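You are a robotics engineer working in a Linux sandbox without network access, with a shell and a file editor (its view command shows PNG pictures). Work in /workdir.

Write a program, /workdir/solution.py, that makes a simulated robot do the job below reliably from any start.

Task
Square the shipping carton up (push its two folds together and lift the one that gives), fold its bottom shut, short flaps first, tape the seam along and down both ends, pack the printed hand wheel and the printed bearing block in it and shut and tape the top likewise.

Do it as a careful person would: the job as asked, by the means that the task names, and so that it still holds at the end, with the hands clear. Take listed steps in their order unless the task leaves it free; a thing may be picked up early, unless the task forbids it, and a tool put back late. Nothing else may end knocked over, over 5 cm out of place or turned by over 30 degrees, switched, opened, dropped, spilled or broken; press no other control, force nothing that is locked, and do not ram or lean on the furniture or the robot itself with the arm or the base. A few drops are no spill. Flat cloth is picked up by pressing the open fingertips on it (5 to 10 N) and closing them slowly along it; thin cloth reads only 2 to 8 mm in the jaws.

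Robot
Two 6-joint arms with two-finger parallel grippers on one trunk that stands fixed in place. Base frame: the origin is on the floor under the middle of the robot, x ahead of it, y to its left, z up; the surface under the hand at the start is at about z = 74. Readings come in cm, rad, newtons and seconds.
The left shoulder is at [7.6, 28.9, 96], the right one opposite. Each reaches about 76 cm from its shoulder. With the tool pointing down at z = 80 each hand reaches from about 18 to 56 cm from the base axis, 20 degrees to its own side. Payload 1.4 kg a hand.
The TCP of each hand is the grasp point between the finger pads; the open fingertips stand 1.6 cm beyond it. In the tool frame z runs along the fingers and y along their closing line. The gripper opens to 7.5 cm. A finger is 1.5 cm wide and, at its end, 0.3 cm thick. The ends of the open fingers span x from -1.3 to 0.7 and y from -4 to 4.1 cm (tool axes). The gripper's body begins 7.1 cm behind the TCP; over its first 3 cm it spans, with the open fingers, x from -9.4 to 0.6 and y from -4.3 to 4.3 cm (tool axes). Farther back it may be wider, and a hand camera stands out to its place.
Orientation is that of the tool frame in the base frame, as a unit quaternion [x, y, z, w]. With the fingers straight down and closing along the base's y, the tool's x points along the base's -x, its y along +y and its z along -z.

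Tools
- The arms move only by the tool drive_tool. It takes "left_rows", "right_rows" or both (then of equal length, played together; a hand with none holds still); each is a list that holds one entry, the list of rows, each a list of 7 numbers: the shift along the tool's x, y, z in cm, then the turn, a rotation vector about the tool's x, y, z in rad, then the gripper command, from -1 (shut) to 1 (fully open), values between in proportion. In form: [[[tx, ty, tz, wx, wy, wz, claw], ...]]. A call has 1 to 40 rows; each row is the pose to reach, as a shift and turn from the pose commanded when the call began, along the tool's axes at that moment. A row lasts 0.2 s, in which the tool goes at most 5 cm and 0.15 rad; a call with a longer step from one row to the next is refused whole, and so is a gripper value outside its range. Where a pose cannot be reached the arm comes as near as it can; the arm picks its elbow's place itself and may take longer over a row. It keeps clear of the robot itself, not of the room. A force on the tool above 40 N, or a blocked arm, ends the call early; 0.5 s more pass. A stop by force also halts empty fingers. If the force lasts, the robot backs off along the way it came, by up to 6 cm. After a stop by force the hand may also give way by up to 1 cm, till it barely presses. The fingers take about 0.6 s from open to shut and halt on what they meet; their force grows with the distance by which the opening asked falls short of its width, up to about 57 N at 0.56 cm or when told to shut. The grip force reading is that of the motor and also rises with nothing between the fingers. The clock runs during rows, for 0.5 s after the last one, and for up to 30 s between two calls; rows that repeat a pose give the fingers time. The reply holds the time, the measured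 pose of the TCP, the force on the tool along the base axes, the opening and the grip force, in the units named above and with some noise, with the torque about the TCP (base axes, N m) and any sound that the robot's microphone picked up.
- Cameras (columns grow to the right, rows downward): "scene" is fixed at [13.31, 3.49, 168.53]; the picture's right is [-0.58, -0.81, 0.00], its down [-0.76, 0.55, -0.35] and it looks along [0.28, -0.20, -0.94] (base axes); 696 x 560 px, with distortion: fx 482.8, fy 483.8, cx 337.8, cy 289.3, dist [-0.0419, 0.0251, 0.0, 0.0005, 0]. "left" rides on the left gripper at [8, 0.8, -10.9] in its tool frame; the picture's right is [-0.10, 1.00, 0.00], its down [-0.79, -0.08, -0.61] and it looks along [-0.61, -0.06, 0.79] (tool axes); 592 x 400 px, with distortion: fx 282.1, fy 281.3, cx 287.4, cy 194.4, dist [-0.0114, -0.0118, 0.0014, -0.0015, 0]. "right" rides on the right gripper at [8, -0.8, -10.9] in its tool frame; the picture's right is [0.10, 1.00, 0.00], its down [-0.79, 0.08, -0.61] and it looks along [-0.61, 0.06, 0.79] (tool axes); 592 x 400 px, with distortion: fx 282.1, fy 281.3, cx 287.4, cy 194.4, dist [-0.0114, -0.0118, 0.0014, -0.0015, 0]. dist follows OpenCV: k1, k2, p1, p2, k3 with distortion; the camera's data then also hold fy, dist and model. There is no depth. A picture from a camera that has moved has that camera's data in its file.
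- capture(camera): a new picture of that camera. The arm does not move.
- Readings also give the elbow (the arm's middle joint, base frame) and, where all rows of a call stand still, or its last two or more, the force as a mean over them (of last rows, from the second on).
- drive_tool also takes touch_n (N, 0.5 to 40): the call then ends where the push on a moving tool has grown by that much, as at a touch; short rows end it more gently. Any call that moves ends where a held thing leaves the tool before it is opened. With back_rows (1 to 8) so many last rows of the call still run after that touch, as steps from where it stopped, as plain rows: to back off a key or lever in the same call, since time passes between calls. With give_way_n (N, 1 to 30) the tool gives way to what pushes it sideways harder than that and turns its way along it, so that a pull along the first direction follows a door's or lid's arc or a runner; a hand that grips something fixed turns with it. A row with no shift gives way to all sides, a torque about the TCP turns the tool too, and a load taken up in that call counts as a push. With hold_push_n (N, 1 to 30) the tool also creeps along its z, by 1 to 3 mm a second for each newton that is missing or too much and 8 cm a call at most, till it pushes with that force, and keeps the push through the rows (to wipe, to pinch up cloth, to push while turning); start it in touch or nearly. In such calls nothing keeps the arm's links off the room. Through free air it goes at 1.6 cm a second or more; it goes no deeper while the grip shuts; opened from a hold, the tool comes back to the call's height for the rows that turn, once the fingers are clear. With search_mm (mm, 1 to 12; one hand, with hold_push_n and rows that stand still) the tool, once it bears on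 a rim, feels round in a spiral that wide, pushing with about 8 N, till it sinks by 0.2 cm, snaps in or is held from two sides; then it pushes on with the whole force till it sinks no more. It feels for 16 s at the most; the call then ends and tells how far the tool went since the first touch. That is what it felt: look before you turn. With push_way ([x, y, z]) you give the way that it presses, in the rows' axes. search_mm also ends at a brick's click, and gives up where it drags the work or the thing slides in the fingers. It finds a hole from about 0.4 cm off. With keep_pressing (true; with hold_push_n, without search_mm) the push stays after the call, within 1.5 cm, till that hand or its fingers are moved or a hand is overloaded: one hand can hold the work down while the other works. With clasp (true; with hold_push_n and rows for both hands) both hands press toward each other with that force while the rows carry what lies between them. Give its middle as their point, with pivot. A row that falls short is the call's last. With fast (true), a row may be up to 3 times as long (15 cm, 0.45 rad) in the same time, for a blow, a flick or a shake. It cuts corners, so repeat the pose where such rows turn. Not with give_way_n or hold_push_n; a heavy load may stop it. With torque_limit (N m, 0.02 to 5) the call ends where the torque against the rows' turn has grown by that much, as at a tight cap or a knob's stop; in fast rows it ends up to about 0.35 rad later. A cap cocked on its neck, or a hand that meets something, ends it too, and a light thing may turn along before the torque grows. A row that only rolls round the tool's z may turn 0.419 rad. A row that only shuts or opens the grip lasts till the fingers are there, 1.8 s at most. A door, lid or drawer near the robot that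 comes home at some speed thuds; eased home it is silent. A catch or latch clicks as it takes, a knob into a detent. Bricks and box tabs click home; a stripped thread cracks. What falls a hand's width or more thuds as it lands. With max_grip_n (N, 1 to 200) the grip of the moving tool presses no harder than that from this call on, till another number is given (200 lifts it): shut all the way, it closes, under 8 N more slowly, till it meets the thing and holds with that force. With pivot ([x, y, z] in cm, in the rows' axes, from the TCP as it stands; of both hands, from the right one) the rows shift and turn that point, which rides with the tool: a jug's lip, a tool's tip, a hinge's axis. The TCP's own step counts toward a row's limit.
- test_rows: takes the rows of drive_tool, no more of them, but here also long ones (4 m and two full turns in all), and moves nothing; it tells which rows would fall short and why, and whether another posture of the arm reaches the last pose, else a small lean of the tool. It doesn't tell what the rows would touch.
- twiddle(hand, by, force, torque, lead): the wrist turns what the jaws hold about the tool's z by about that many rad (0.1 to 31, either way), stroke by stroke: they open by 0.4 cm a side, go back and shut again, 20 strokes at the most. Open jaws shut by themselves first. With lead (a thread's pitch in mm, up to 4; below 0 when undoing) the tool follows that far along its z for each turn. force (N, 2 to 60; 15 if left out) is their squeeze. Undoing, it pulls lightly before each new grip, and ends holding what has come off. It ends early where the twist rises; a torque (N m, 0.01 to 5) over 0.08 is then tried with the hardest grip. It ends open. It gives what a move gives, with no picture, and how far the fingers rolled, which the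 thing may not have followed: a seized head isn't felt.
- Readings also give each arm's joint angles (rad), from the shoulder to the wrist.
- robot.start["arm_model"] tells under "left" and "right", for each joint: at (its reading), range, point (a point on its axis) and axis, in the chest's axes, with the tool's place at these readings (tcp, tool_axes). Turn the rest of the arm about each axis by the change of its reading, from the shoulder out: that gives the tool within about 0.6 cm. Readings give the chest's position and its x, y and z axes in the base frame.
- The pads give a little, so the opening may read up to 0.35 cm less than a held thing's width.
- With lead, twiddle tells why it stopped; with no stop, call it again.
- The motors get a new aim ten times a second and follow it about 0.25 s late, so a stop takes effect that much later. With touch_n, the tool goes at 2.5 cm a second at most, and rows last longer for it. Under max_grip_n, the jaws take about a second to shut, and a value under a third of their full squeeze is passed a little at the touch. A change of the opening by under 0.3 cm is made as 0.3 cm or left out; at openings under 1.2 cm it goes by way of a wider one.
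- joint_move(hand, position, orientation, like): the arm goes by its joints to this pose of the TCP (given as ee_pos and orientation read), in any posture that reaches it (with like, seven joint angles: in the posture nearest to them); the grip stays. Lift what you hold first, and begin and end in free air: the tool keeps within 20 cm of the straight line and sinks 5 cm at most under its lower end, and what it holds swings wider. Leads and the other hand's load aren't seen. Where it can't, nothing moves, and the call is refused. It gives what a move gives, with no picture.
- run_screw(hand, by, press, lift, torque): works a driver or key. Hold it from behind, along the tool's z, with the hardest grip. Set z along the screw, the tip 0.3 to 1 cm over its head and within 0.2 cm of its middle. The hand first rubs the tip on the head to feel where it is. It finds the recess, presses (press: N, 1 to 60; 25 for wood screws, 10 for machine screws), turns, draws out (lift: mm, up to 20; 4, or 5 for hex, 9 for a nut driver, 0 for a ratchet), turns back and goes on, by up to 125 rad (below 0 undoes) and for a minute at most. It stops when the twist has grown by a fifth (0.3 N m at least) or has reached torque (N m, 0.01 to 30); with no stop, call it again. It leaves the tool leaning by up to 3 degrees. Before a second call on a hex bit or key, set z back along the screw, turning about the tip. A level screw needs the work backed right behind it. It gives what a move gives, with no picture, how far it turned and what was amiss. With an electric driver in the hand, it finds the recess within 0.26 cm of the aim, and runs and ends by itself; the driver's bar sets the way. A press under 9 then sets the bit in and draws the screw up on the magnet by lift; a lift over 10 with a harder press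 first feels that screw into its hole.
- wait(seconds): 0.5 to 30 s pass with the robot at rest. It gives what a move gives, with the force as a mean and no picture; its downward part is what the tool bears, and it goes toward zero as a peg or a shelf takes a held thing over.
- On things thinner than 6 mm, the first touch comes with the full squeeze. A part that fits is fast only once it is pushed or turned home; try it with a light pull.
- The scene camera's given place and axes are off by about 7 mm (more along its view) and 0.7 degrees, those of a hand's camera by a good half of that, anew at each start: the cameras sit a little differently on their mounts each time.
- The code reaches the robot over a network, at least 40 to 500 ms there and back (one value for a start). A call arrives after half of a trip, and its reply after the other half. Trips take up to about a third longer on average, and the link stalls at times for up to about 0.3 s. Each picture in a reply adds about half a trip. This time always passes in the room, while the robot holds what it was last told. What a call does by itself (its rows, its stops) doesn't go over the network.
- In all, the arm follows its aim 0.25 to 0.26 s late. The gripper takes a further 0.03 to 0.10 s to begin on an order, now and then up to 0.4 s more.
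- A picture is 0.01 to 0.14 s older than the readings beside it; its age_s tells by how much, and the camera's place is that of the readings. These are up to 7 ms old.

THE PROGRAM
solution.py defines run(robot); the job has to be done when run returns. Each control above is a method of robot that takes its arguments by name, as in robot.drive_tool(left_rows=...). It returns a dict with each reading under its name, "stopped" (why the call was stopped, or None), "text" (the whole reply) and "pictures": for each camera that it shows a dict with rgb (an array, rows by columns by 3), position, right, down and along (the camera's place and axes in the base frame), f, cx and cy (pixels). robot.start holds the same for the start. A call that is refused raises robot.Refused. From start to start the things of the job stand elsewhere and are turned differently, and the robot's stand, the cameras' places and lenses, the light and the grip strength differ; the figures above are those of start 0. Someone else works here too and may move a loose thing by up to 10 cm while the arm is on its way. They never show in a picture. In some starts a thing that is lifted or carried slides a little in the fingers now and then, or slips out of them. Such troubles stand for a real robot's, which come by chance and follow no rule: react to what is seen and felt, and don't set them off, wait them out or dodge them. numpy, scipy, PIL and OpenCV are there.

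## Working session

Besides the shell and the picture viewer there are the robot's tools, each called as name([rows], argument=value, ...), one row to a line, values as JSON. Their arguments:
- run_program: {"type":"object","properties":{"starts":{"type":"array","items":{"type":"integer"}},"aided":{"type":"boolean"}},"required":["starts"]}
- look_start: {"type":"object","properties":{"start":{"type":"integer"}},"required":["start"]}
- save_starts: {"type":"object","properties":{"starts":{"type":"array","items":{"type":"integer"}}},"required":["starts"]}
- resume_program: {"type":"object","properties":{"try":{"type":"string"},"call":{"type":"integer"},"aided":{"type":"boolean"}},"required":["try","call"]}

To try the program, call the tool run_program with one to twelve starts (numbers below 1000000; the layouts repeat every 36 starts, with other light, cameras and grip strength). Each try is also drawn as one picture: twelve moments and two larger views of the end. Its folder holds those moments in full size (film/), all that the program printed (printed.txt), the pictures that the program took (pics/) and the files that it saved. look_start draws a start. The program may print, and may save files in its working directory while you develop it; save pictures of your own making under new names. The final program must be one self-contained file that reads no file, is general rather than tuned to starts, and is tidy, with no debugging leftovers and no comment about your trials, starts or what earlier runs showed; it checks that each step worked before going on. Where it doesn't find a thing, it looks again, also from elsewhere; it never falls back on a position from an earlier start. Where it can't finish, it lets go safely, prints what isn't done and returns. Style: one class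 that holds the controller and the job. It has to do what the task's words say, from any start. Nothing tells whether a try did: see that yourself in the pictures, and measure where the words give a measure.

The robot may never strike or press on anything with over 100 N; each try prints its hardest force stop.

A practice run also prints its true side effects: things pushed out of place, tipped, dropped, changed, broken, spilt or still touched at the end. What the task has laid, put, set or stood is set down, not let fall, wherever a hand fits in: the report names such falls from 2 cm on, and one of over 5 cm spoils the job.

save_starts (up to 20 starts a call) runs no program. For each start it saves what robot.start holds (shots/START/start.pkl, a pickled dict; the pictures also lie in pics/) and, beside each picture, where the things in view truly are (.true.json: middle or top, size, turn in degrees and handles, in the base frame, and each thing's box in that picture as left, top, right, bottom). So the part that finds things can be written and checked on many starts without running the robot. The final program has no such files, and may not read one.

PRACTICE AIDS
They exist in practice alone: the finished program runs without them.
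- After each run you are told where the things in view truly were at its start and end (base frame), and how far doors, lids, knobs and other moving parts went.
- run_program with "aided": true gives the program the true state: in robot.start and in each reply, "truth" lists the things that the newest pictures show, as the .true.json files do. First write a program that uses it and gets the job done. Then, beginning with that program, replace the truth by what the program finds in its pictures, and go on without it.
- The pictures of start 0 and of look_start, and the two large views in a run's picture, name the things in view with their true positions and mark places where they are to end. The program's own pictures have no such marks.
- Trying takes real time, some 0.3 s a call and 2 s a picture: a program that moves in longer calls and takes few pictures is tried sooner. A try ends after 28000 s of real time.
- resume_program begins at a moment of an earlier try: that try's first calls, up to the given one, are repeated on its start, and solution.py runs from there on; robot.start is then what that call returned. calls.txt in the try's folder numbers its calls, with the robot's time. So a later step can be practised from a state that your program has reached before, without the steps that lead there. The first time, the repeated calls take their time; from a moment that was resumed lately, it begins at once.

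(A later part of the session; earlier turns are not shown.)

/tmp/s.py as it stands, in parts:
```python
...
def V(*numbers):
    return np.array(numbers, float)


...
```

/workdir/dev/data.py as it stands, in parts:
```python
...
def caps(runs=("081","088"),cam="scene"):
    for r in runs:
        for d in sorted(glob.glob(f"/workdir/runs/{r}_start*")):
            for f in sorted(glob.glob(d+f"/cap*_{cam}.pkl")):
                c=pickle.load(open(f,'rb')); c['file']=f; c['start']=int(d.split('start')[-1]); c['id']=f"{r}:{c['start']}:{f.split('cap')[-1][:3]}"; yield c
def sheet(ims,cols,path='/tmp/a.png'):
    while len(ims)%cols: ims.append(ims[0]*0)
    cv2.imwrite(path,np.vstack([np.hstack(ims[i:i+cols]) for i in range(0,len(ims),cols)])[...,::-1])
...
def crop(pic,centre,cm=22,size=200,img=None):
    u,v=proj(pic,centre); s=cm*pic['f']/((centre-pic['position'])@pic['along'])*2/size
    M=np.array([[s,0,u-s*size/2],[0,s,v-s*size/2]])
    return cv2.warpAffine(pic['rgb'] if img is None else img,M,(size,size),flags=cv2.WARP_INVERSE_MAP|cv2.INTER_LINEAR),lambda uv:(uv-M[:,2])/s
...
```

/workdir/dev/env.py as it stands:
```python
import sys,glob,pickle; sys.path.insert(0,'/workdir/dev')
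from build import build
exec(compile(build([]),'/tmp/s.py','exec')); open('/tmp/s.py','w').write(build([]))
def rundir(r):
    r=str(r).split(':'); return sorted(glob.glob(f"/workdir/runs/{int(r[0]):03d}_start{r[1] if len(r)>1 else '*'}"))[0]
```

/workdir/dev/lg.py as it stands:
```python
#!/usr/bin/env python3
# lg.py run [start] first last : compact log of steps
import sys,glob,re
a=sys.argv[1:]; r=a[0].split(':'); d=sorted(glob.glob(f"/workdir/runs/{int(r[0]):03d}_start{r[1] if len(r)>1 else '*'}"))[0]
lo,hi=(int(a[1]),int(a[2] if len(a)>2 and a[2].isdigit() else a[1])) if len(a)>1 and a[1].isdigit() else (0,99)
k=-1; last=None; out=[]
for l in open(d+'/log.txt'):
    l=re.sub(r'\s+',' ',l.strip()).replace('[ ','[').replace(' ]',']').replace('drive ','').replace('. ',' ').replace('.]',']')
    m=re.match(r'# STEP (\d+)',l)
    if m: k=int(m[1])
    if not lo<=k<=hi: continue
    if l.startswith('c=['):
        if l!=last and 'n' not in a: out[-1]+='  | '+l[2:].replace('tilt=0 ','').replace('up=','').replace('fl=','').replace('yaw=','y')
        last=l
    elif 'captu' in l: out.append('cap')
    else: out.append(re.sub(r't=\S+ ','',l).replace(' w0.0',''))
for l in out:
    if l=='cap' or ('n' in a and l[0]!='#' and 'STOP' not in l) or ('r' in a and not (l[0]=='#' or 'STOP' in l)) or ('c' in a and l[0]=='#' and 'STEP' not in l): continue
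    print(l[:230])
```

```bash
cd /workdir && cat dev/devx.py | head -120; grep -n "^\[5[0-9]\]" -A1 runs/104_start116/log.txt | head -12
```

```text
import pickle, base64, time, traceback
from scipy.optimize import least_squares
np.set_printoptions(precision=1, suppress=True, linewidth=200)
NAMES={"block":"printed bearing block","wheel":"printed hand wheel","gun":"red tape gun"}
class Spy:
    def __init__(s,robot,job): s.r=robot; s.start=robot.start if not CFG.get('state') else {**robot.start,'pictures':{'scene':{'position':(0,0,0)}}}; s.Refused=robot.Refused; s.n=CFG.get("call",0); s.job=job
    def __getattr__(s,k):
        f=getattr(s.r,k)
        def g(**a):
            r=f(**a); s.n+=1; s.job.spy(k,a,r); return r
        return g
def things_of(r):
    t=r.get("truth"); t=t["things"] if isinstance(t,dict) else t
    return {x["name"]:x for x in t or []}
LAST=[2.0]
def true_carton(T,guess):
    obs=[]
    for k,w in enumerate(("front","left","back","right")):
        n="shipping carton"+("" if w=="front" else f" {w} wall")
        if n in T: obs.append((k,0,V(*T[n]["centre"])))
        for e,end in ((-1,"bottom"),(1,"top")):
            n=f"shipping carton {w} {end} flap"
            if n in T: obs.append((k,e,V(*T[n]["pivot"])))
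    if len(obs)<5:
        if "shipping carton" not in T or "shipping carton inside" not in T: return None
        f=V(*T["shipping carton"]["centre"]); v=V(*T["shipping carton inside"]["top"])-f; a=-heading(T["shipping carton"]["yaw"])
        if abs(v@a)>1.5: return None
        R=Rot.align_vectors([a,unit(v)],[X,unit(V(0,7.6,-4.2))],weights=[1,5])[0].as_matrix(); sh=LAST[0]
        return Carton(f+SHORT*R@V(-cos(sh),sin(sh),0),R,sh,np.full((2,4),np.nan))
    ang={w:T.get(f"shipping carton {w} wall",{}).get("now") for w in ("left","right","back")}
    sh=[a if w!="back" else 180-a for w,a in ang.items() if a is not None]
    def res(x,R0):
        R=Rot.from_rotvec(x[3:6]).as_matrix()@R0; d=V(-cos(x[6]),sin(x[6]),0)
        W=[-SHORT*d,LONG*X,SHORT*d,-LONG*X]
        return np.r_[np.concatenate([x[:3]+R@(W[k]+e*(4.8-.4*(k%2))*Z)-p for k,e,p in obs]),[(x[6]-s)*.3 for s in sh]]
    m=np.mean([o[2] for o in obs],0)
    fits=[(least_squares(res,np.r_[m,0,0,0,sh[0] if sh else 90],args=(R0,)),R0) for R0 in ([guess.axes,guess.axes@Rz(180)] if guess else [LYING,Rz(90)@LYING,Rz(-90)@LYING])]
    f,R0=min(fits,key=lambda f:f[0].cost); x=f.x
    fl=np.array([[T.get(f"shipping carton {w} {end} flap",{}).get("now",np.nan) for w in ("front","left","back","right")] for end in ("bottom","top")])
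    LAST[0]=x[6]
    return Carton(x[:3],Rot.from_rotvec(x[3:6]).as_matrix()@R0,x[6],fl)
def show(c):
    k=np.argmax(abs(c.axes[2])); tilt=np.degrees(np.arccos(min(1,abs(c.axes[2,k]))))
    return f"c={c.centre} up={'+-'[int(c.axes[2,k]<0)]}{'abt'[k]} yaw={azimuth(c.axes[:,2 if k<2 else 0]):.0f} tilt={tilt:.0f} sh={c.shear:.0f} fl="+"|".join(" ".join("-" if np.isnan(v) else f"{v:.0f}" for v in r) for r in np.reshape(c.flaps,(2,-1)))
def pack_(v):
    return ("C",tuple(v)) if isinstance(v,Carton) else ("T",tuple(v)) if isinstance(v,Thing) else {k:pack_(x) for k,x in v.items()} if isinstance(v,dict) else v
def unpack_(v):
    if isinstance(v,tuple) and len(v)==2 and isinstance(v[0],str): return (Carton if v[0]=="C" else Thing)(*v[1])
    return {k:unpack_(x) for k,x in v.items()} if isinstance(v,dict) else v
class Dev(Job):
    def __init__(s,robot):
        s.T={}; s.flaps=np.zeros((2,4)); s.tag=""; s.k=-1; s.loose=False; s.errs=[]
        super().__init__(Spy(robot,s)); s.T=things_of(robot.start)
        if CFG.get("state"): s.__dict__.update(unpack_(pickle.loads(base64.b64decode(CFG["state"])))); LAST[0]=s.carton.shear if s.carton else 2; s.tries=Counter(s.tries); s.overhead=unit(s.eye-V(43,-8,TABLE))[2]>0.4
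    def spy(s,k,a,r):
        if "truth" in r: s.T=things_of(r)
        line=f"[{s.robot.n}] {k[:5]} t={r.get('time_s')}"
        if k=="drive_tool":
            for h in HANDS:
                if h+"_rows" in a: line+=f" {h[0]}{len(a[h+'_rows'][0])} {V(*r[h+'_ee_pos'])} F{V(*r[h+'_wrist_force'])} w{r[h+'_width']}"
        line+=" "+" ".join(l for l in r["text"].split("\n") if "heard" in l)+(" STOP "+r["stopped"][:120] if r.get("stopped") else "")
        if k=="joint_move": line+=" JOINT "+str(V(*r[a["hand"]+"_ee_pos"]))+str(V(*a["position"]))
        if "reach" in r["text"]: line+="\n  # TEXT "+" ".join(l for l in r["text"].split("\n") if "reach" in l)[:400]
        c=true_carton(s.T,s.carton) if s.carton else None
        if c: line+="\n        "+show(c); s.flaps=np.where(np.isnan(c.flaps),s.flaps,c.flaps)
        open("log.txt","a").write(line+"\n")
    def play(s,rows,**o):
        c=CFG.get("chunk")
        if not c or "travel" in [t.name for t in traceback.extract_stack()[-3:]]: return super().play(rows,**o)
        for i in range(0,max(map(len,rows.values())),c): super().play({h:r[i:i+c] for h,r in rows.items()},**o)
    def note(s,*a):
        open("log.txt","a").write("  # "+" ".join(map(str,a))+"\n")
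    def capture(s,camera):
        v=super().capture(camera)
        pickle.dump(dict(pic=s.now["pictures"][camera],truth=s.T,true=(lambda c:c and tuple(c))(true_carton(s.T,s.carton)),flaps=s.flaps,tag=s.tag,k=s.k,q={h:s.joints(h) for h in HANDS},read={h:s.reading(h) for h in HANDS},width={h:s.now[h+"_width"] for h in HANDS},load=s.load,carton=s.carton and tuple(s.carton),things={n:tuple(t) for n,t in s.things.items()},lens=s.lens_error,taped=s.taped),open(f"cap{s.robot.n:03d}_{camera}.pkl","wb"))
        return v
    def true_thing(s,name):
        t=s.T.get(NAMES[name]); return t and Thing(V(*t["centre"]),t["yaw"])
    def see_carton(s):
        want=s.carton; v=super().see_carton(); c=true_carton(s.T,s.carton); x=""
        if c: x=f"ERR {(s.carton.centre-c.centre)[:2]} {np.degrees(apart(c,s.carton)[1]):.0f} sh{wrap(s.carton.shear-c.shear):.0f}"; s.errs.append((s.carton.centre-c.centre)[:2])
        for n,t in s.things.items():
            u=s.true_thing(n)
            if u and np.linalg.norm((u.centre-t.centre)[:2])>1: x+=f" {n}{(t.centre-u.centre)[:2]}"
        s.note("SEEN",show(s.carton),f"mis{misfit(v,s.carton):.2f}",x); return v
    def see_close(s,hand,name):
        t=super().see_close(hand,name); u=s.true_thing(name); s.note("CLOSE",name,t.centre,round(t.yaw),u and (t.centre-u.centre)); return t
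    def roll(s,place,pitch,force=(0,0,0),*a,**k):
        d=super().roll(place,pitch,force,*a,**k); g=s.T.get(NAMES["gun"]); c=true_carton(s.T,s.carton); x=""
        if g and c:
            G=s.pose("right")[1]@GUN_HOLD.T; az=s.long_axis()+wrap(azimuth(c.axes[:,0])-s.long_axis(),180)
            x=(V(*g["centre"])+G@ROLLER-c.centre-4.98*Z)@Rz(az)
            x[1]+=14.15*cos(pitch)*sin(wrap(g["yaw"]-azimuth(G[:,0]),180))*(pitch<80)
        s.note("ROLL",place,round(pitch),V(*force),"read",s.roller()+s.offset,"true~",x,"off",s.offset,"RIP"*d,"SNAP" if "snap" in s.heard else "")
        return d
    def twist(s):
        f=s.follow
        def g(*a,**k): f(*a,**k); s.note("TIPS",round(s.tip("left")[1]-s.tip("right")[1],1))
        s.follow=g
        try: super().twist()
        finally: del s.follow
    def feel(s,*a):
        super().feel(*a); s.note("FEEL",s.offset)
    def plan_stands(s):
        super().plan_stands(); s.note("PLAN edge",s.edge,"side",s.side,"leaflet",s.leaflet.centre,round(s.leaflet.yaw),"lens",s.lens_error[2:],"st",*[f"{p[0]:.0f},{p[1]:.0f},{y}" for p,y in s.stands.values()])
    def save(s,loose):
        s.loose=loose
        pickle.dump(pack_({k:v for k,v in s.__dict__.items() if k not in ("robot","now","T","put_down","follow","way_out","backdrop")}),open(f"state{s.robot.n:03d}.pkl","wb"))
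    def next_step(s):
        s.save(False); step=super().next_step()
        if step is None or CFG.get("stop","\0").replace("_"," ") in step[0] or CFG.get("steps",999)<=0:
            print("END",step and step[0],"calls",s.robot.n,"t",round(s.now["time_s"]),"err",np.median(s.errs,0) if s.errs else ""); return None
        if "steps" in CFG: CFG["steps"]-=1
        s.k+=1; s.tag=step[0]; s.note("STEP",s.k,s.tag,"call",s.robot.n); return step
    def let_loose(s):
        s.save(True); s.note("LOOSE"); super().let_loose()
    def attempt(s,*actions):
        def wrapped(a):
            def f():
                try: a()
104:[50] drive t=101.0 r3 [ 46.9 -35.7  75.3] F[-2.1 -0.7  5.4] w0.0 
105-        c=[ 47.3 -15.2  74.7] up=+b yaw=-1 tilt=0 sh=2 fl=0 0 0 -|0 0 0 -
106:[51] drive t=102.2 l2 [47.2  5.8 75.8] F[ 6.2 -0.5  1.1] w0.0 r2 [ 46.9 -35.5  76.3] F[ 2.1 -0.7 -0.7] w0.0 
107-        c=[ 47.3 -15.2  74.7] up=+b yaw=-1 tilt=0 sh=2 fl=0 0 0 -|0 0 0 -
108:[52] drive t=103.6 r3 [ 47.  -35.2  76.2] F[-0.6 -0.3  1.8] w0.0 
109-        c=[ 47.3 -15.2  74.7] up=+b yaw=-1 tilt=0 sh=2 fl=0 0 0 -|0 0 0 -
110:[53] drive t=105.0 r3 [ 47.  -34.8  76. ] F[ 1.8 -0.8 -1. ] w0.0 
111-        c=[ 47.3 -15.2  74.7] up=+b yaw=-1 tilt=0 sh=2 fl=0 0 0 -|0 0 0 -
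112:[54] drive t=106.4 r3 [ 46.9 -34.4  76.2] F[ 0.8  0.  -0.5] w0.0 
113-        c=[ 47.3 -15.2  74.7] up=+b yaw=-1 tilt=0 sh=2 fl=0 0 0 -|0 0 0 -
114:[55] drive t=107.8 r3 [ 46.9 -34.2  76.3] F[ 2.3 -1.2 -0.6] w0.0 
115-        c=[ 47.3 -15.2  74.7] up=+b yaw=-1 tilt=0 sh=2 fl=0 0 0 -|0 0 0 -
```

```bash
cd /workdir && sed -n 1,150p src/1_geo.py
```

```text
"""Squares up a flat shipping carton, shuts and tapes its bottom, packs two printed parts and shuts and tapes the top.

Lengths are in cm, forces in N, angles in degrees (joint angles in rad). A pose is (position, axes) in the base frame.
"""
import re
from collections import Counter, namedtuple
from contextlib import suppress
from itertools import chain, product

import cv2
import numpy as np
from scipy.optimize import least_squares, minimize
from scipy.spatial.transform import Rotation as Rot


def V(*numbers):
    return np.array(numbers, float)


def unit(v):
    return np.asarray(v, float) / np.linalg.norm(v, axis=-1, keepdims=True)


def sin(angle):
    return np.sin(np.radians(angle))


def cos(angle):
    return np.cos(np.radians(angle))


def wrap(angle, period=360):
    return (angle + period / 2) % period - period / 2


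def heading(angle):
    return V(cos(angle), sin(angle), 0)


def azimuth(v):
    return np.degrees(np.arctan2(v[1], v[0]))


def spin(axis, rad):
    """Rotation matrices about a coordinate axis, one for each angle."""
    i, j = (axis + 1) % 3, (axis + 2) % 3
    R = np.zeros(np.shape(rad) + (3, 3))
    R[..., axis, axis] = 1
    R[..., i, i] = R[..., j, j] = np.cos(rad)
    R[..., j, i] = np.sin(rad)
    R[..., i, j] = -R[..., j, i]
    return R


def Rx(angle):
    return spin(0, np.radians(angle))


def Ry(angle):
    return spin(1, np.radians(angle))


def Rz(angle):
    return spin(2, np.radians(angle))


def frame(z, x):
    """Axes with this z, and with an x as near to the given one as can be."""
    z = unit(z)
    x = unit(x - z * (z @ x))
    return np.column_stack([x, np.cross(z, x), z])


def leaning(toward, tilt):
    """Fingers that point down and lean toward a level direction, with the camera under them."""
    return frame(toward * sin(tilt) - Z * cos(tilt), -toward)


def between(a, b, share):
    turn = Rot.from_matrix(a[1].T @ b[1]).as_rotvec()
    return a[0] + share * (b[0] - a[0]), a[1] @ Rot.from_rotvec(share * turn).as_matrix()


def apart(a, b):
    """Distance and angle (rad) between two poses."""
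    return np.linalg.norm(a[0] - b[0]), np.arccos(np.clip((np.trace(a[1].T @ b[1]) - 1) / 2, -1, 1))


def box_distance(points, box):
    centre, R, half = box
    d = np.abs((points - centre) @ R) - half
    return np.linalg.norm(np.maximum(d, 0), axis=-1) + np.minimum(d.max(-1), 0)


X, Y, Z = np.eye(3)
DOWN = leaning(X, 0)
TABLE = 74.0

# The arms. The left one is the mirror image of the right one.
HANDS = ("left", "right")
SIDE = {"left": 1.0, "right": -1.0}
OTHER = {"left": "right", "right": "left"}
SHOULDER = V(6, -30, 96)
LOW = V(-2.583, -1.536, 0.035, -1.536, 0.035, -2.059)
HIGH = V(3.019, 2.059, 3.054, 1.536, 3.107, 2.059)
STIFFNESS = V(296, 320, 320, 8.8, 8.8, 8.8)  # N m per rad, from the command to the true joint
FLEX = 0.25  # give that the readings don't show, as a share of that which they show
TIP, LENS = V(0, 0, 1.6), V(8, 0, -10.9)
FINGER_END = V(*product((-0.4, 0.6), (-0.15, 0.15), [1.3]), *product((-2, 0.8), (-1.1, 1.1), [-1.5]))
TRUNK = (V(2, 0, 60), np.eye(3), V(15, 45, 29))
POST, POST_RADIUS = V(-6.4, 0), 5.5
# Balls (x, y, z, radius) that cover the upper arm, the forearm, the wrist, the hand and a shut finger.
BALLS = [np.array(balls, float) for balls in (
    [(0, 0, 7, 5), (0, 0, 13, 4.5), (0, 0, 19, 4.5), (0, 0, 26.4, 5.5)],
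    [(4, 0, 5, 5), (10, 0, 6, 4), (15, 0, 6, 3.8), (20, 0, 6, 3.8), (24.5, 0, 6, 4.5)],
    [(3.7, 0, 3, 4.2), (7.4, 0, 0, 3.8), (7.4, 0, 6, 3.8)],
    [(-4.4, 0, -13.5, 3.4), (-4.4, 0, -10.3, 3.2), (-8.2, 0, -9, 2), (-1.5, 2.4, -7.5, 2.3), (-1.5, -2.4, -7.5, 2.3),
     (-4.5, 2.6, -7.5, 2.2), (-4.5, -2.6, -7.5, 2.2), (-7.4, 2.4, -7.2, 2.3), (-7.4, -2.4, -7.2, 2.3),
     (0.5, 0, -12.3, 1.5), (3, 0, -12.3, 1.5), (5.5, 0, -12.3, 1.5), (8.4, -0.8, -12.2, 2.2)],
    [(0, 0.2, 0.9, 0.8), (-0.4, 0.4, -0.7, 1.2), (-1.2, 0.7, -2.6, 1.7), (-1.2, 1.1, -5, 1.8), (-3.4, 1.1, -4.4, 1.8),
     (-6.6, 1.1, -5.9, 1.8)])]
RADII = np.concatenate([balls[:, 3] for balls in BALLS + BALLS[-1:]])


def links(hand, q):
    """Frames of upper arm, forearm, wrist and tool for joint angles of shape (..., 6)."""
    q = np.moveaxis(np.asarray(q, float), -1, 0)
    R0 = spin(2, q[0])
    p1, R1 = SHOULDER + R0 @ V(2, 0, 0), R0 @ spin(1, q[1])
    p2, R2 = p1 + R1 @ V(0, 0, 26.4), R1 @ spin(1, q[2] - np.pi / 2)
    p3, R3 = p2 + R2 @ V(24.5, 0, 6), R2 @ spin(1, q[3])
    R4 = R3 @ spin(2, np.pi / 2 - q[4]) @ spin(0, q[5]) @ Ry(90)
    p4 = p3 + R3 @ V(7.4, 0, 0) + R4 @ V(4.4, 0, 16.63)
    mirror = V(1, -SIDE[hand], 1)
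    return [(p * mirror, R * np.outer(mirror, mirror)) for p, R in ((p1, R1), (p2, R2), (p3, R3), (p4, R4))]


def forward(hand, q):
    return links(hand, q)[-1]


def inverse(hand, pose):
    """Joint angles for a pose, and the room (rad) that is left to their limits: below 0 it is out of reach."""
    mirror = V(1, -SIDE[hand], 1)
    p, R = pose[0] * mirror, pose[1] * np.outer(mirror, mirror)
    wrist = p - R @ V(4.4, 0, 16.63) - SHOULDER
    q1 = np.arctan2(wrist[1], wrist[0])
    A = spin(2, -q1) @ R
    yaw = np.arcsin(np.clip(A[1, 2], -1, 1))
    pitch = (np.arctan2(-A[2, 2], A[0, 2]) + np.pi / 2) % (2 * np.pi) - np.pi / 2
```

```bash
cd /workdir && cat > dev/e27.py <<'EOF'
# finger errors in y from open_flat pushes
import glob,re,numpy as np
num=r'\s*(-?[\d.]+)'
for d in sorted(glob.glob('runs/09[0-9]_*')+glob.glob('runs/10[0-9]_*')+glob.glob('runs/088_*')):
    try: L=open(d+'/log.txt').read().split('\n')
    except: continue
    out=[]; i=0
    lens=[l for l in L if 'PLAN' in l]
    while i<len(L):
        m=re.search(r' l2 \['+num*3+r'\].* r2 \['+num*3,L[i])
        if m and 75<float(m[3])<77 and 75<float(m[6])<77 and i+1<len(L) and 'c=[' in L[i+1] and 'sh=2' in L[i+1]:
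            ly=float(m[2]); c0=float(re.search(r'c=\['+num*3,L[i+1])[2]); seq=[]
            j=i+2
            while j+1<len(L) and (k:=re.search(r'drive t=\S+ r3 \['+num*3+r'\] F\['+num*3,L[j])) and 'c=[' in L[j+1]:
                seq.append((float(k[2]),float(k[5]),float(re.search(r'c=\['+num*3,L[j+1])[2]))); j+=2
            if seq and seq[-1][2]-c0>0.25:
                ry,f,c=seq[-1]
                out.append(f"R{c-18.3-(ry+0.92):+.1f} L{c+18.3-(ly-0.92):+.1f}{'' if f<-4 else '+'}")
            i=j
        i+=1
    cl=[re.sub(r'\s+',' ',l.strip()[8:]).replace('[ ','[') for l in L if 'CLOSE' in l]
    cl=[c[0]+c[c.rfind('['):] for c in cl][:5]
    if out: print(d[5:],lens and re.search(r'lens (\[.*?\])',lens[0])[1],' | '.join(out[:3]),' '.join(cl))
EOF
python dev/e27.py | cut -c1-200
```

```text
088_start11 [] R-0.3 L+0.4 
088_start17 [] R-0.2 L+0.2 
088_start2 [] R-0.5 L+0.1 
088_start27 [] R-0.6 L-0.1 
088_start4 [] R-0.7 L+0.2 
090_start100 [ 2.1 -7.3] R-0.5 L+0.1 w[0.1 0. 0. ] b[0. -0.1 0. ] g[0.3 -0.2 0. ] g[-0.4 0.1 0. ] b[-0. -0.1 0. ]
090_start101 [-6.6  0.3] R-0.8 L+0.2 b[-0.4 -0.3 0. ] g[-0.1 0.4 0. ] g[-0.1 -0.1 0. ] b[-0.5 -0.1 0. ] w[-0.5 -0.3 0. ]
090_start103 [-5.  -2.8] R-0.6 L+0.2 b[0.1 0.4 0. ] g[-0.1 0.1 0. ] g[-0.3 0. 0. ] g[-0.4 0. 0. ] b[0.3 0.5 0. ]
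090_start104 [ 5.4 -1.1] R-0.3 L+0.6 b[-0.3 -0.5 0. ] w[-0.4 -0.5 0. ] g[0.3 -0.1 0. ] g[0.2 -0.2 0. ] b[-0.4 -0.2 0. ]
090_start107 [ 2.  -1.4] R-0.4 L+0.2 w[-0.5 0.5 0. ] b[-0.3 0.4 0. ]
090_start111 [-1.9 -6.7] R-0.5 L+0.5+ b[0.1 -0.2 0. ] w[-0.1 0.1 0. ] g[-0.3 0.3 0. ] g[-0.3 0.2 0. ] b[-0.1 0.4 0. ]
100_start101 [-6.3  0.3] R-0.7 L+0.1+ b[-0.4 -0.4 0. ] g[-0.1 0.3 0. ] g[-0.2 -0.1 0. ] b[-0.3 -0.1 0. ] w[-0.4 -0.3 0. ]
100_start105 [0. 0.] R-3.0 L-0.2+ | R-0.4 L+0.1 b[-0.2 -0.3 0. ] w[-0.9 -0.6 0. ] w[-0.5 -0.4 0. ]
100_start107 [ 2.3 -1.4] R-0.4 L+0.2 w[-0.5 0.5 0. ] b[-0.3 0.4 0. ] g[-0. 0.4 0. ] g[-0.2 0.2 0. ] b[-0.6 0.5 0. ]
100_start146 [-4.8  5.9] R-0.5 L+0.1 b[-0.6 -0.9 0. ] g[-0.2 -0.4 0. ] g[-0.2 -0.5 0. ] b[-0.1 0.2 0. ] w[-0.3 -0. 0. ]
100_start179 [-3.8 -0.6] R-0.3 L+0.4 w[0. -0.5 0. ] b[0.1 -0.4 0. ] g[0.1 -0.4 0. ] g[-0. -0.2 0. ] b[0. -0.3 0. ]
100_start195 [-6.9  3. ] R-0.6 L+0.7 b[0. -0.7 0. ] w[0.4 -1. 0. ]
104_start116 [ 1.6 -0.6] R-0.6 L-0.5+ | R-0.5 L+1.3+ | R-0.6 L+1.1 w[0.4 -1. 0. ] b[0.1 -1.5 0. ] w[0.3 -1.4 0. ]
104_start117 [ 0.6 -2.3] R-0.5 L+0.4 b[0.5 -0.4 0. ] w[0.3 -0.5 0. ] g[-0.3 -0.1 0. ] g[-0.2 -0.1 0. ] b[0.5 -0.3 0. ]
104_start118 [-3.2 -7.4] R+0.3 L+0.4 w[-0. -0.7 0. ] g[0.8 -0.5 0. ] g[0.5 -1.8 0. ] b[0.4 2.6 0. ] w[0.3 -0.1 0. ]
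104_start119 [ 6.5 12.9] R-0.3 L+0.3 b[0.7 0.1 0. ] w[0.2 0. 0. ] b[0.5 0.1 0. ] g[0.4 0.3 0. ] g[-0. -0.4 0. ]
104_start122 [-1.3  1. ] R-0.4 L+0.3 g[-0.1 0.4 0. ] g[0.1 -0.3 0. ] b[0. 0.1 0. ] w[-0.2 -0.1 0. ] g[-0. 0.4 0. ]
```

```bash
cd /workdir && python dev/lg.py 104:118 0 99 n | grep -v "ROLL\|FEEL" | cut -c1-170 | tail -62
```

```text
# STEP 13 pack the block call 251
# T13 pack the block @253: the block was moved pack>pick>see_close
# LOOSE
# SEEN c=[44.9 -11.6 79] up=+t yaw=1 tilsh=89 fl=90 90 90 90|2 3 3 0 mis0.02 ERR [0.1 -0.8] 0 sh1 wheel[-0.1 -1.1] block[1 3.1]
# STEP 14 pack the block call 257
# CLOSE block [43.8 13.9 75.7] -34 [0.4 2.6 0]
# SEEN c=[44.6 -12.2 79] up=+t yaw=2 tilsh=87 fl=90 90 90 90|1 1 2 2 mis0.01 ERR [-0.2 -0.7] 0 sh-0 wheel[-0.1 -1.1] gun[0.7 -1.5]
# STEP 15 pack the wheel call 272
# T15 pack the wheel @274: the wheel was moved pack>pick>see_close
# LOOSE
# SEEN c=[44.7 -12.2 79] up=+t yaw=2 tilsh=88 fl=90 90 90 90|1 2 2 5 mis0.01 gun[0.7 -1.5] wheel[1.9 3.5]
# STEP 16 pack the wheel call 277
# T16 pack the wheel @279: the wheel was moved pack>store>pick>see_close
# LOOSE
# SEEN c=[44.7 -12.1 79] up=+t yaw=2 tilsh=88 fl=90 90 90 90|1 2 2 3 mis0.01 ERR [-0.1 -0.7] 0 sh0 gun[0.7 -1.5]
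# STEP 17 pack the wheel call 281
# CLOSE wheel [55.2 9.6 75.5] 0 [0.3 -0.1 0]
# T17 pack the wheel @293: the wheel was moved pack>pick>see_close
# LOOSE
# SEEN c=[44.4 -13.2 79] up=+t yaw=1 tilsh=87 fl=90 90 90 90|1 1 2 -0 mis0.01 ERR [-0.1 -0.6] 0 sh0 wheel[0.6 3.1]
# STEP 18 pack the wheel call 297
# CLOSE wheel [48.7 6.3 75.5] 0 [0.7 2.8 0]
# SEEN c=[44.7 -14.2 79] up=+t yaw=0 tilsh=89 fl=90 90 90 90|2 2 1 2 mis0.03 ERR [0.1 -0.8] 1 sh1 gun[0.7 -1.5]
# STEP 19 turn the carton for its short top flaps call 312
# SEEN c=[48.9 -0.9 79] up=+t yaw=93 tilsh=87 fl=90 90 90 90|1 0 -1 2 mis0.06 ERR [-0 -1] 0 sh-0 gun[0.7 -1.5]
# STEP 20 turn the carton for its short top flaps call 321
# SEEN c=[48 1.2 79] up=+t yaw=93 tilsh=88 fl=90 90 90 90|1 -0 1 2 mis0.06 ERR [-0.1 -1.1] 0 sh0 gun[0.7 -1.5]
# STEP 21 fold the short top flaps call 330
# SEEN c=[48.2 -0.4 79] up=+t yaw=92 tilsh=88 fl=90 90 90 90|-0 95 -2 97 mis0.07 ERR [-0.2 -0.9] 1 sh0 gun[0.7 -1.5]
# STEP 22 turn the carton for its long top flaps call 347
# SEEN c=[47.3 0.9 79] up=+t yaw=161 tilsh=86 fl=90 90 90 90|2 96 -0 96 mis0.03 ERR [-0.1 -1] 1 sh-2 gun[0.7 -1.5]
# STEP 23 fold the long top flaps call 356
# SEEN c=[47.6 -0.2 79] up=+t yaw=159 tilsh=87 fl=90 90 90 90|53 96 58 96 mis0.03 ERR [-0 -0.9] 2 sh-0 gun[0.7 -1.5]
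# STEP 24 tape the top call 375
# CLOSE gun [50.7 -58.4 76.9] 26 [0.5 -1.9 0]
# SEEN c=[47.6 -0.1 79] up=+t yaw=159 tilsh=88 fl=90 90 90 90|43 96 59 96 mis0.12 ERR [-0 -0.8] 2 sh0 gun[-0.8 -2]
# STEP 25 put the tape gun back call 474
# CLOSE gun [51.7 -57.5 76.9] 24 [-0 -1.5 0]
[480] r6 [60.8 -62.4 80] F[-6.9 3.6 -10.4] w2.18 STOP stopped in row 2 (right hand): the force on the tool passed its limit at 46 N (the readings are from after the stop)
# T25 put the tape gun back @480: stopped in row 2 (right hand): the force on the tool passed its limit at 46 swivel_gun>set_gun_down
# LOOSE
# SEEN c=[47.7 -0.1 79] up=+t yaw=159 tilsh=87 fl=90 90 90 90|43 96 58 96 mis0.12 ERR [0.1 -0.8] 2 sh-0 gun[-1.8 -0.8]
# STEP 26 put the tape gun back call 488
# T26 put the tape gun back @490: the gun was moved swivel_gun>take_gun>see_close
# LOOSE
# SEEN c=[47.6 -0.1 79] up=+t yaw=159 tilsh=88 fl=90 90 90 90|44 96 58 96 mis0.12 ERR [0 -0.8] 2 sh0 gun[1.4 -1.1]
# STEP 27 put the tape gun back call 492
# CLOSE gun [55.1 -57.6 76.9] 21 [1.6 -0.9 0]
[496] r5 [51.1 -63.5 80.3] F[-6.2 4.3 2.4] w0.4 STOP stopped in row 1 (right hand): the force on the tool passed its limit at 40 N (the readings are from after the stop);
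# T27 put the tape gun back @496: stopped in row 1 (right hand): the force on the tool passed its limit at 40 swivel_gun>take_gun>grip
# LOOSE
# SEEN c=[47.6 -0.1 79] up=+t yaw=159 tilsh=88 fl=90 90 90 90|42 96 60 96 mis0.12 ERR [0 -0.8] 2 sh0
# STEP 28 put the tape gun back call 500
# T28 put the tape gun back @500: a pose is out of reach swivel_gun>take_gun
# LOOSE
# SEEN c=[47.6 -0.1 79] up=+t yaw=159 tilsh=88 fl=90 90 90 90|42 96 60 96 mis0.12 ERR [0 -0.8] 2 sh0 gun[-2 97.7]
# STEP 29 put the tape gun back call 502
# T29 put the tape gun back @502: a pose is out of reach swivel_gun>take_gun
# LOOSE
# SEEN c=[47.6 -0 79] up=+t yaw=159 tilsh=88 fl=90 90 90 90|43 96 59 96 mis0.12 ERR [-0 -0.8] 2 sh0 gun[-2 97.7]
# STEP 30 put the tape gun back call 504
# LOOSE
```

```bash
cd /workdir && cat dev/e26.py | head -40; cat dev/data.py | head -40; ls runs/104_start118/cap*_{left,right}.pkl; python dev/lg.py 104:118 14 14 | cut -c1-120; python dev/lg.py 104:118 17 18 | cut -c1-120
```

```text
exec(open('/workdir/dev/data.py').read())
ims=[]
for s,name in ((113,'block'),(115,'block'),(118,'wheel')):
    cs=[c for c in caps(("104",),'*') if c['start']==s]
    i=[k for k,c in enumerate(cs) if 'scene' not in c['file'] and name not in c['things'] and c['k']>(14 if s==118 else 0)][0]
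    for c in cs[i-1:i+3]:
        cam=c['file'].split('_')[-1][:-4]; v=view_of(c['pic']); t=[x for n,x in c['truth'].items() if name in n]
        if cam=='scene': v=masked(c); v=v._replace(lens=v.lens+c['lens'])
        if t: T=t[0]
        r=spot(v,name,V(*T['centre'])-12,V(*T['centre'])+12,YAWS[name])
        print(c['id'],cam,'true',T['centre'][:2],T['yaw'],'spot',round(r[0],2),r[1][:2].round(1).tolist(),round(r[2]),'known',name in c['things'] and (c['things'][name][0][:2].round(1).tolist(),round(c['things'][name][1])))
        if len(ims)%2==(cam!='scene') and c in cs[i-1:i+1]:
            im,f=crop(c['pic'],V(*T['centre']),8,200); im=np.ascontiguousarray(im)
            for b in LOOKS[name][0][1]: cv2.polylines(im,[cv2.convexHull(np.int32(f(project(v,r[1]+b@Rz(r[2]).T))))],True,(255,0,0))
            ims.append(im)
sheet(ims,6)
exec(open('/workdir/dev/env.py').read())
def caps(runs=("081","088"),cam="scene"):
    for r in runs:
        for d in sorted(glob.glob(f"/workdir/runs/{r}_start*")):
            for f in sorted(glob.glob(d+f"/cap*_{cam}.pkl")):
                c=pickle.load(open(f,'rb')); c['file']=f; c['start']=int(d.split('start')[-1]); c['id']=f"{r}:{c['start']}:{f.split('cap')[-1][:3]}"; yield c
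def sheet(ims,cols,path='/tmp/a.png'):
    while len(ims)%cols: ims.append(ims[0]*0)
    cv2.imwrite(path,np.vstack([np.hstack(ims[i:i+cols]) for i in range(0,len(ims),cols)])[...,::-1])
def proj(pic,P):
    d=(np.asarray(P,float)-pic['position'])@np.column_stack([pic['right'],pic['down'],pic['along']])
    x,y=d[...,0]/d[...,2],d[...,1]/d[...,2]; k1,k2,p1,p2,k3=pic['dist']; r=x*x+y*y; g=1+r*(k1+r*(k2+r*k3))
    return np.stack([pic['cx']+pic['f']*(x*g+2*p1*x*y+p2*(r+2*x*x)),pic['cy']+pic['fy']*(y*g+p1*(r+2*y*y)+2*p2*x*y)],-1)
def crop(pic,centre,cm=22,size=200,img=None):
    u,v=proj(pic,centre); s=cm*pic['f']/((centre-pic['position'])@pic['along'])*2/size
    M=np.array([[s,0,u-s*size/2],[0,s,v-s*size/2]])
    return cv2.warpAffine(pic['rgb'] if img is None else img,M,(size,size),flags=cv2.WARP_INVERSE_MAP|cv2.INTER_LINEAR),lambda uv:(uv-M[:,2])/s
def truec(c):
    if not c['true']: return None
    t=Carton(*c['true']); f=np.where(np.isnan(t.flaps),c['flaps'],t.flaps)
    return t._replace(flaps=f[:,[1,0,3,2]] if int(c['id'][:3])<=88 else f)
def start_pics(rng=range(36)):
    for s in rng:
        S=pickle.load(open(f'/workdir/shots/{s}/start.pkl','rb')); yield s,S
def masked(c,grow=1.0):
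    v=view_of(c['pic'])
    for h in HANDS:
        M,Rr=arm_balls(h,c['q'][h],c['width'][h],c['load'][h])
        for u,r in zip(project(v,M),(Rr+grow)*v.lens[0]/np.maximum(depth(v,M),1)): cv2.circle(v.open,tuple(np.int32(u)),int(r),0,-1)
    return v
def drawc(im,f,view,carton,col=(255,0,0)):
    for q in panels(carton): cv2.polylines(im,[np.int32(16*f(project(view,q)))],True,col,1,cv2.LINE_AA,4)
runs/104_start118/cap013_left.pkl
runs/104_start118/cap123_right.pkl
runs/104_start118/cap133_right.pkl
runs/104_start118/cap253_right.pkl
runs/104_start118/cap259_right.pkl
runs/104_start118/cap270_right.pkl
runs/104_start118/cap274_right.pkl
runs/104_start118/cap279_left.pkl
runs/104_start118/cap283_left.pkl
runs/104_start118/cap293_right.pkl
runs/104_start118/cap299_right.pkl
runs/104_start118/cap310_right.pkl
runs/104_start118/cap378_right.pkl
runs/104_start118/cap476_right.pkl
runs/104_start118/cap490_right.pkl
runs/104_start118/cap494_right.pkl
# STEP 14 pack the block call 257
[258] r5 [44.5 13 83] F[3.3 2.6 -0.5] w7.48  | [44.9 -10.8 79] +t y1 sh=87 - 93 90 93|-0 2 1 1
# CLOSE block [43.8 13.9 75.7] -34 [0.4 2.6 0]
[260] r6 [43.9 13.4 77.7] F[4 0.3 8.8] w7.48
[261] r5 [43.4 13.2 77.4] F[4.1 1 6.4] w2.74
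[262] r5 [43.6 12.6 82.7] F[0.4 -0.5 -0.5] w2.74
[263] r17 [44.7 -11.5 96] F[3.2 2.2 0.2] w2.74
[264] r17 [44.8 -14.8 78.8] F[-1 -1.8 -0.5] w2.72  | [44.9 -10.8 79] +t y1 sh=87 - 93 90 93|-0 1 1 1
[265] r5 [44.9 -14.8 78.8] F[3.2 2.3 -0.1] w4.32  | [44.8 -11.5 79] +t y2 sh=87 - 91 90 93|-0 1 1 1
[266] r10 [44.8 -11.5 95.9] F[-4.4 -2.4 -1.9] w4.32
[268] r6 [39 -11.2 96] F[-0.5 -0.3 -1.1] w7.5
[269] wait t=699.9
cap  | [44.8 -11.4 79] +t y2 sh=87 90 91 90 93|-0 1 1 1
[271] r14 [35.7 -59.8 86.2] F[-2.1 2.4 0.3] w7.5  | [44.8 -11.4 79] +t y2 sh=87 - - - -|- - - -
# SEEN c=[44.6 -12.2 79] up=+t yaw=2 tilsh=87 fl=90 90 90 90|1 1 2 2 mis0.01 ERR [-0.2 -0.7] 0 sh-0 wheel[-0.1 -1.1] gun
# STEP 17 pack the wheel call 281
[282] l2 [54.2 9.7 82.3] F[-1.3 0.4 -1.4] w7.48  | [44.8 -11.5 79] +t y2 sh=87 - 91 90 93|-0 1 1 1
# CLOSE wheel [55.2 9.6 75.5] 0 [0.3 -0.1 0]
[284] l6 [54.9 9.5 76.5] F[-4.7 1 -0.2] w7.48
[285] l5 [54.9 9.6 76.5] F[-0.1 0.4 0.3] w4.98
[286] l4 [54.2 9.6 82.3] F[4.7 -1.3 -0.1] w4.98
[287] l5 [47.2 3.4 82.4] F[1.7 -1.5 0.5] w4.98
[288] l6 [48 3.3 76.7] F[0.3 0.1 0.9] w4.98
[289] l5 [48 3.2 76.7] F[0 -0.1 0.3] w6.58  | [44.7 -11.7 79] +t y2 sh=87 - 91 90 93|-0 1 1 1
[290] l3 [47.2 3.4 82.4] F[0.1 0.1 -1.4] w6.58
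[291] l15 [30 47.9 97] F[1.6 2 0] w6.58
[292] r28 [47.5 3.1 82.4] F[2.9 3.2 1.2] w7.5  | [44.4 -12.4 79] +t y1 sh=87 - 91 90 93|-0 1 1 1
# T17 pack the wheel @293: the wheel was moved pack>pick>see_close
# LOOSE
[294] wait t=755.8
[295] r1 [47.5 3 82.3] F[4.5 4.1 -0.3] w7.5  | [44.4 -12.4 79] +t y2 sh=88 - 91 90 93|-0 1 1 1
[296] r11 [46.6 4 94.5] F[-6.1 -5.7 -3.6] w7.5  | [44.4 -12.6 79] +t y1 sh=87 - 90 90 93|-0 1 1 1
# SEEN c=[44.4 -13.2 79] up=+t yaw=1 tilsh=87 fl=90 90 90 90|1 1 2 -0 mis0.01 ERR [-0.1 -0.6] 0 sh0 wheel[0.6 3.1]
# STEP 18 pack the wheel call 297
[298] r10 [48.1 6 83.1] F[-7.1 -3.8 -0.6] w7.5  | [44.4 -13.9 79] +t y-2 sh=87 - 90 90 93|-0 1 1 1
# CLOSE wheel [48.7 6.3 75.5] 0 [0.7 2.8 0]
[300] r6 [48.7 5.9 77.2] F[-4.5 -2.4 2.7] w7.5  | [44.5 -14.1 79] +t y-3 sh=87 - 90 90 93|-0 1 1 1
[301] r5 [48.7 6 77.2] F[3.3 2.4 2] w5.2
[302] r4 [48.3 5.6 83] F[-3.1 -2.2 -0.6] w5.2
[303] r13 [44.2 -13.2 96] F[6 3.2 1.6] w5.2
[304] r17 [44.2 -11.2 78.2] F[1.6 1 -0.2] w5.2  | [44.5 -14 79] +t y-2 sh=87 - 90 90 93|-0 1 1 1
[305] r5 [44.3 -11.2 78.2] F[-3 -0.6 1] w6.8  | [44.7 -13.4 79] +t y-0 sh=87 - 90 90 93|-0 1 1 1
[306] r10 [44.2 -13.2 95.9] F[3 1 1.4] w6.8
[308] r4 [42.8 -20.3 96] F[-3.1 -0.9 -1.2] w7.48
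[309] wait t=786.8
cap  | [44.7 -13.4 79] +t y-0 sh=87 90 90 90 93|-0 1 1 1
[311] r12 [35.6 -59.8 86] F[3.3 -3.5 0.1] w7.48  | [44.7 -13.4 79] +t y-0 sh=87 - - - -|- - - -
# SEEN c=[44.7 -14.2 79] up=+t yaw=0 tilsh=89 fl=90 90 90 90|2 2 1 2 mis0.03 ERR [0.1 -0.8] 1 sh1 gun[0.7 -1.5]
```

```bash
cd /workdir && python dev/lg.py 104:118 25 27 | cut -c1-150; python - <<'EOF'
exec(open('/workdir/dev/data.py').read())
cs=[c for c in caps(("104",),'*') if c['start']==118]
ims=[]
for c in cs:
    if c['id'][-3:] in ('002','474','476','488','490','494','500'):
        print(c['id'],c['file'][-10:],{n:(t['centre'][:2],t.get('yaw')) for n,t in c['truth'].items() if 'gun' in n or 'driver' in n})
        im=c['pic']['rgb']
        if 'scene' in c['file']: im=crop(c['pic'],V(54,-62,75),25,330)[0]
        ims.append(cv2.resize(im,(440,330)))
sheet(ims,4)
print(cs[0]['things'], cs[8]['things'])
EOF
```

```text
# STEP 25 put the tape gun back call 474
[475] r27 [45.1 -61.3 84.4] F[3.7 -1.7 0.1] w6.48  | [47.6 0.7 79] +t y161 sh=87 - - - -|- - - -
# CLOSE gun [51.7 -57.5 76.9] 24 [-0 -1.5 0]
[477] r8 [46.3 -61.7 77.8] F[-6.1 4 20.8] w6.46
[478] r5 [46.3 -62 78] F[-1.1 4.7 20.7] w2.48
[479] r17 [61.9 -62.4 81.8] F[-4.3 1.1 22] w2.18
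[480] r6 [60.8 -62.4 80] F[-6.9 3.6 -10.4] w2.18 STOP stopped in row 2 (right hand): the force on the tool passed its limit at 46 N (the readings are 
# T25 put the tape gun back @480: stopped in row 2 (right hand): the force on the tool passed its limit at 46 swivel_gun>set_gun_down
# LOOSE
[481] wait t=1221.5
[482] r1 [61 -62.5 81.2] F[9.6 -5.8 -5.2] w2.18
[483] r8 [60.9 -57 87.1] F[-1.8 1 -3.6] w2.18
[484] r16 [47.4 -62.2 84.4] F[4.8 -2.6 -3.3] w2.18
[485] r10 [47.6 -62.5 78.5] F[0.7 0.1 15.5] w2.18
[486] r5 [47.5 -62.4 77.7] F[-0.5 0.4 2.8] w3.78
[487] r5 [46.5 -60.8 85] F[3.6 -3.2 -1.1] w3.78
# SEEN c=[47.7 -0.1 79] up=+t yaw=159 tilsh=87 fl=90 90 90 90|43 96 58 96 mis0.12 ERR [0.1 -0.8] 2 sh-0 gun[-1.8 -0.8]
# STEP 26 put the tape gun back call 488
[489] r2 [46.4 -60.8 85] F[-0.4 -0.5 -0.8] w6.48
# T26 put the tape gun back @490: the gun was moved swivel_gun>take_gun>see_close
# LOOSE
[491] wait t=1240.9
# SEEN c=[47.6 -0.1 79] up=+t yaw=159 tilsh=88 fl=90 90 90 90|44 96 58 96 mis0.12 ERR [0 -0.8] 2 sh0 gun[1.4 -1.1]
# STEP 27 put the tape gun back call 492
[493] r2 [49.7 -60.8 85.3] F[-7 3.5 -0.4] w6.48
# CLOSE gun [55.1 -57.6 76.9] 21 [1.6 -0.9 0]
[495] r7 [50.1 -61.5 79.5] F[-3.7 7.5 30.8] w6.48
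[496] r5 [51.1 -63.5 80.3] F[-6.2 4.3 2.4] w0.4 STOP stopped in row 1 (right hand): the force on the tool passed its limit at 40 N (the readings are f
# T27 put the tape gun back @496: stopped in row 1 (right hand): the force on the tool passed its limit at 40 swivel_gun>take_gun>grip
# LOOSE
[497] wait t=1250.0
# SEEN c=[47.6 -0.1 79] up=+t yaw=159 tilsh=88 fl=90 90 90 90|42 96 60 96 mis0.12 ERR [0 -0.8] 2 sh0
[499] r15 [16.6 -70.5 85.3] F[2.4 -6.2 0.3]
104:118:002 _scene.pkl {'stepper driver': ([51.5, -69.0], 82.0)}
104:118:474 _scene.pkl {'red tape gun': ([51.7, -56.0], 29.0), 'stepper driver': ([62.7, -74.5], 100.0)}
104:118:476 _right.pkl {'red tape gun': ([51.7, -56.0], 29.0), 'stepper driver': ([62.7, -74.5], 100.0)}
104:118:488 _scene.pkl {'red tape gun': ([53.5, -56.7], 26.0), 'stepper driver': ([62.7, -74.5], 100.0)}
104:118:490 _right.pkl {'red tape gun': ([53.5, -56.7], 26.0), 'stepper driver': ([62.7, -74.5], 100.0)}
104:118:494 _right.pkl {'red tape gun': ([53.5, -56.7], 26.0), 'stepper driver': ([62.7, -74.5], 100.0)}
104:118:500 _scene.pkl {'stepper driver': ([57.4, -70.4], 24.0), 'red tape gun': ([55.2, -59.9], 38.0)}
{} {'block': (array([43.4, 10.1, 75.7]), np.float64(-30.59452404437979)), 'gun': (array([ 57.4, -55.3,  76.9]), np.float64(38.22475546013251)), 'wheel': (array([55.2,  9.2, 75.5]), np.float64(-7.846655262221988))}
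```

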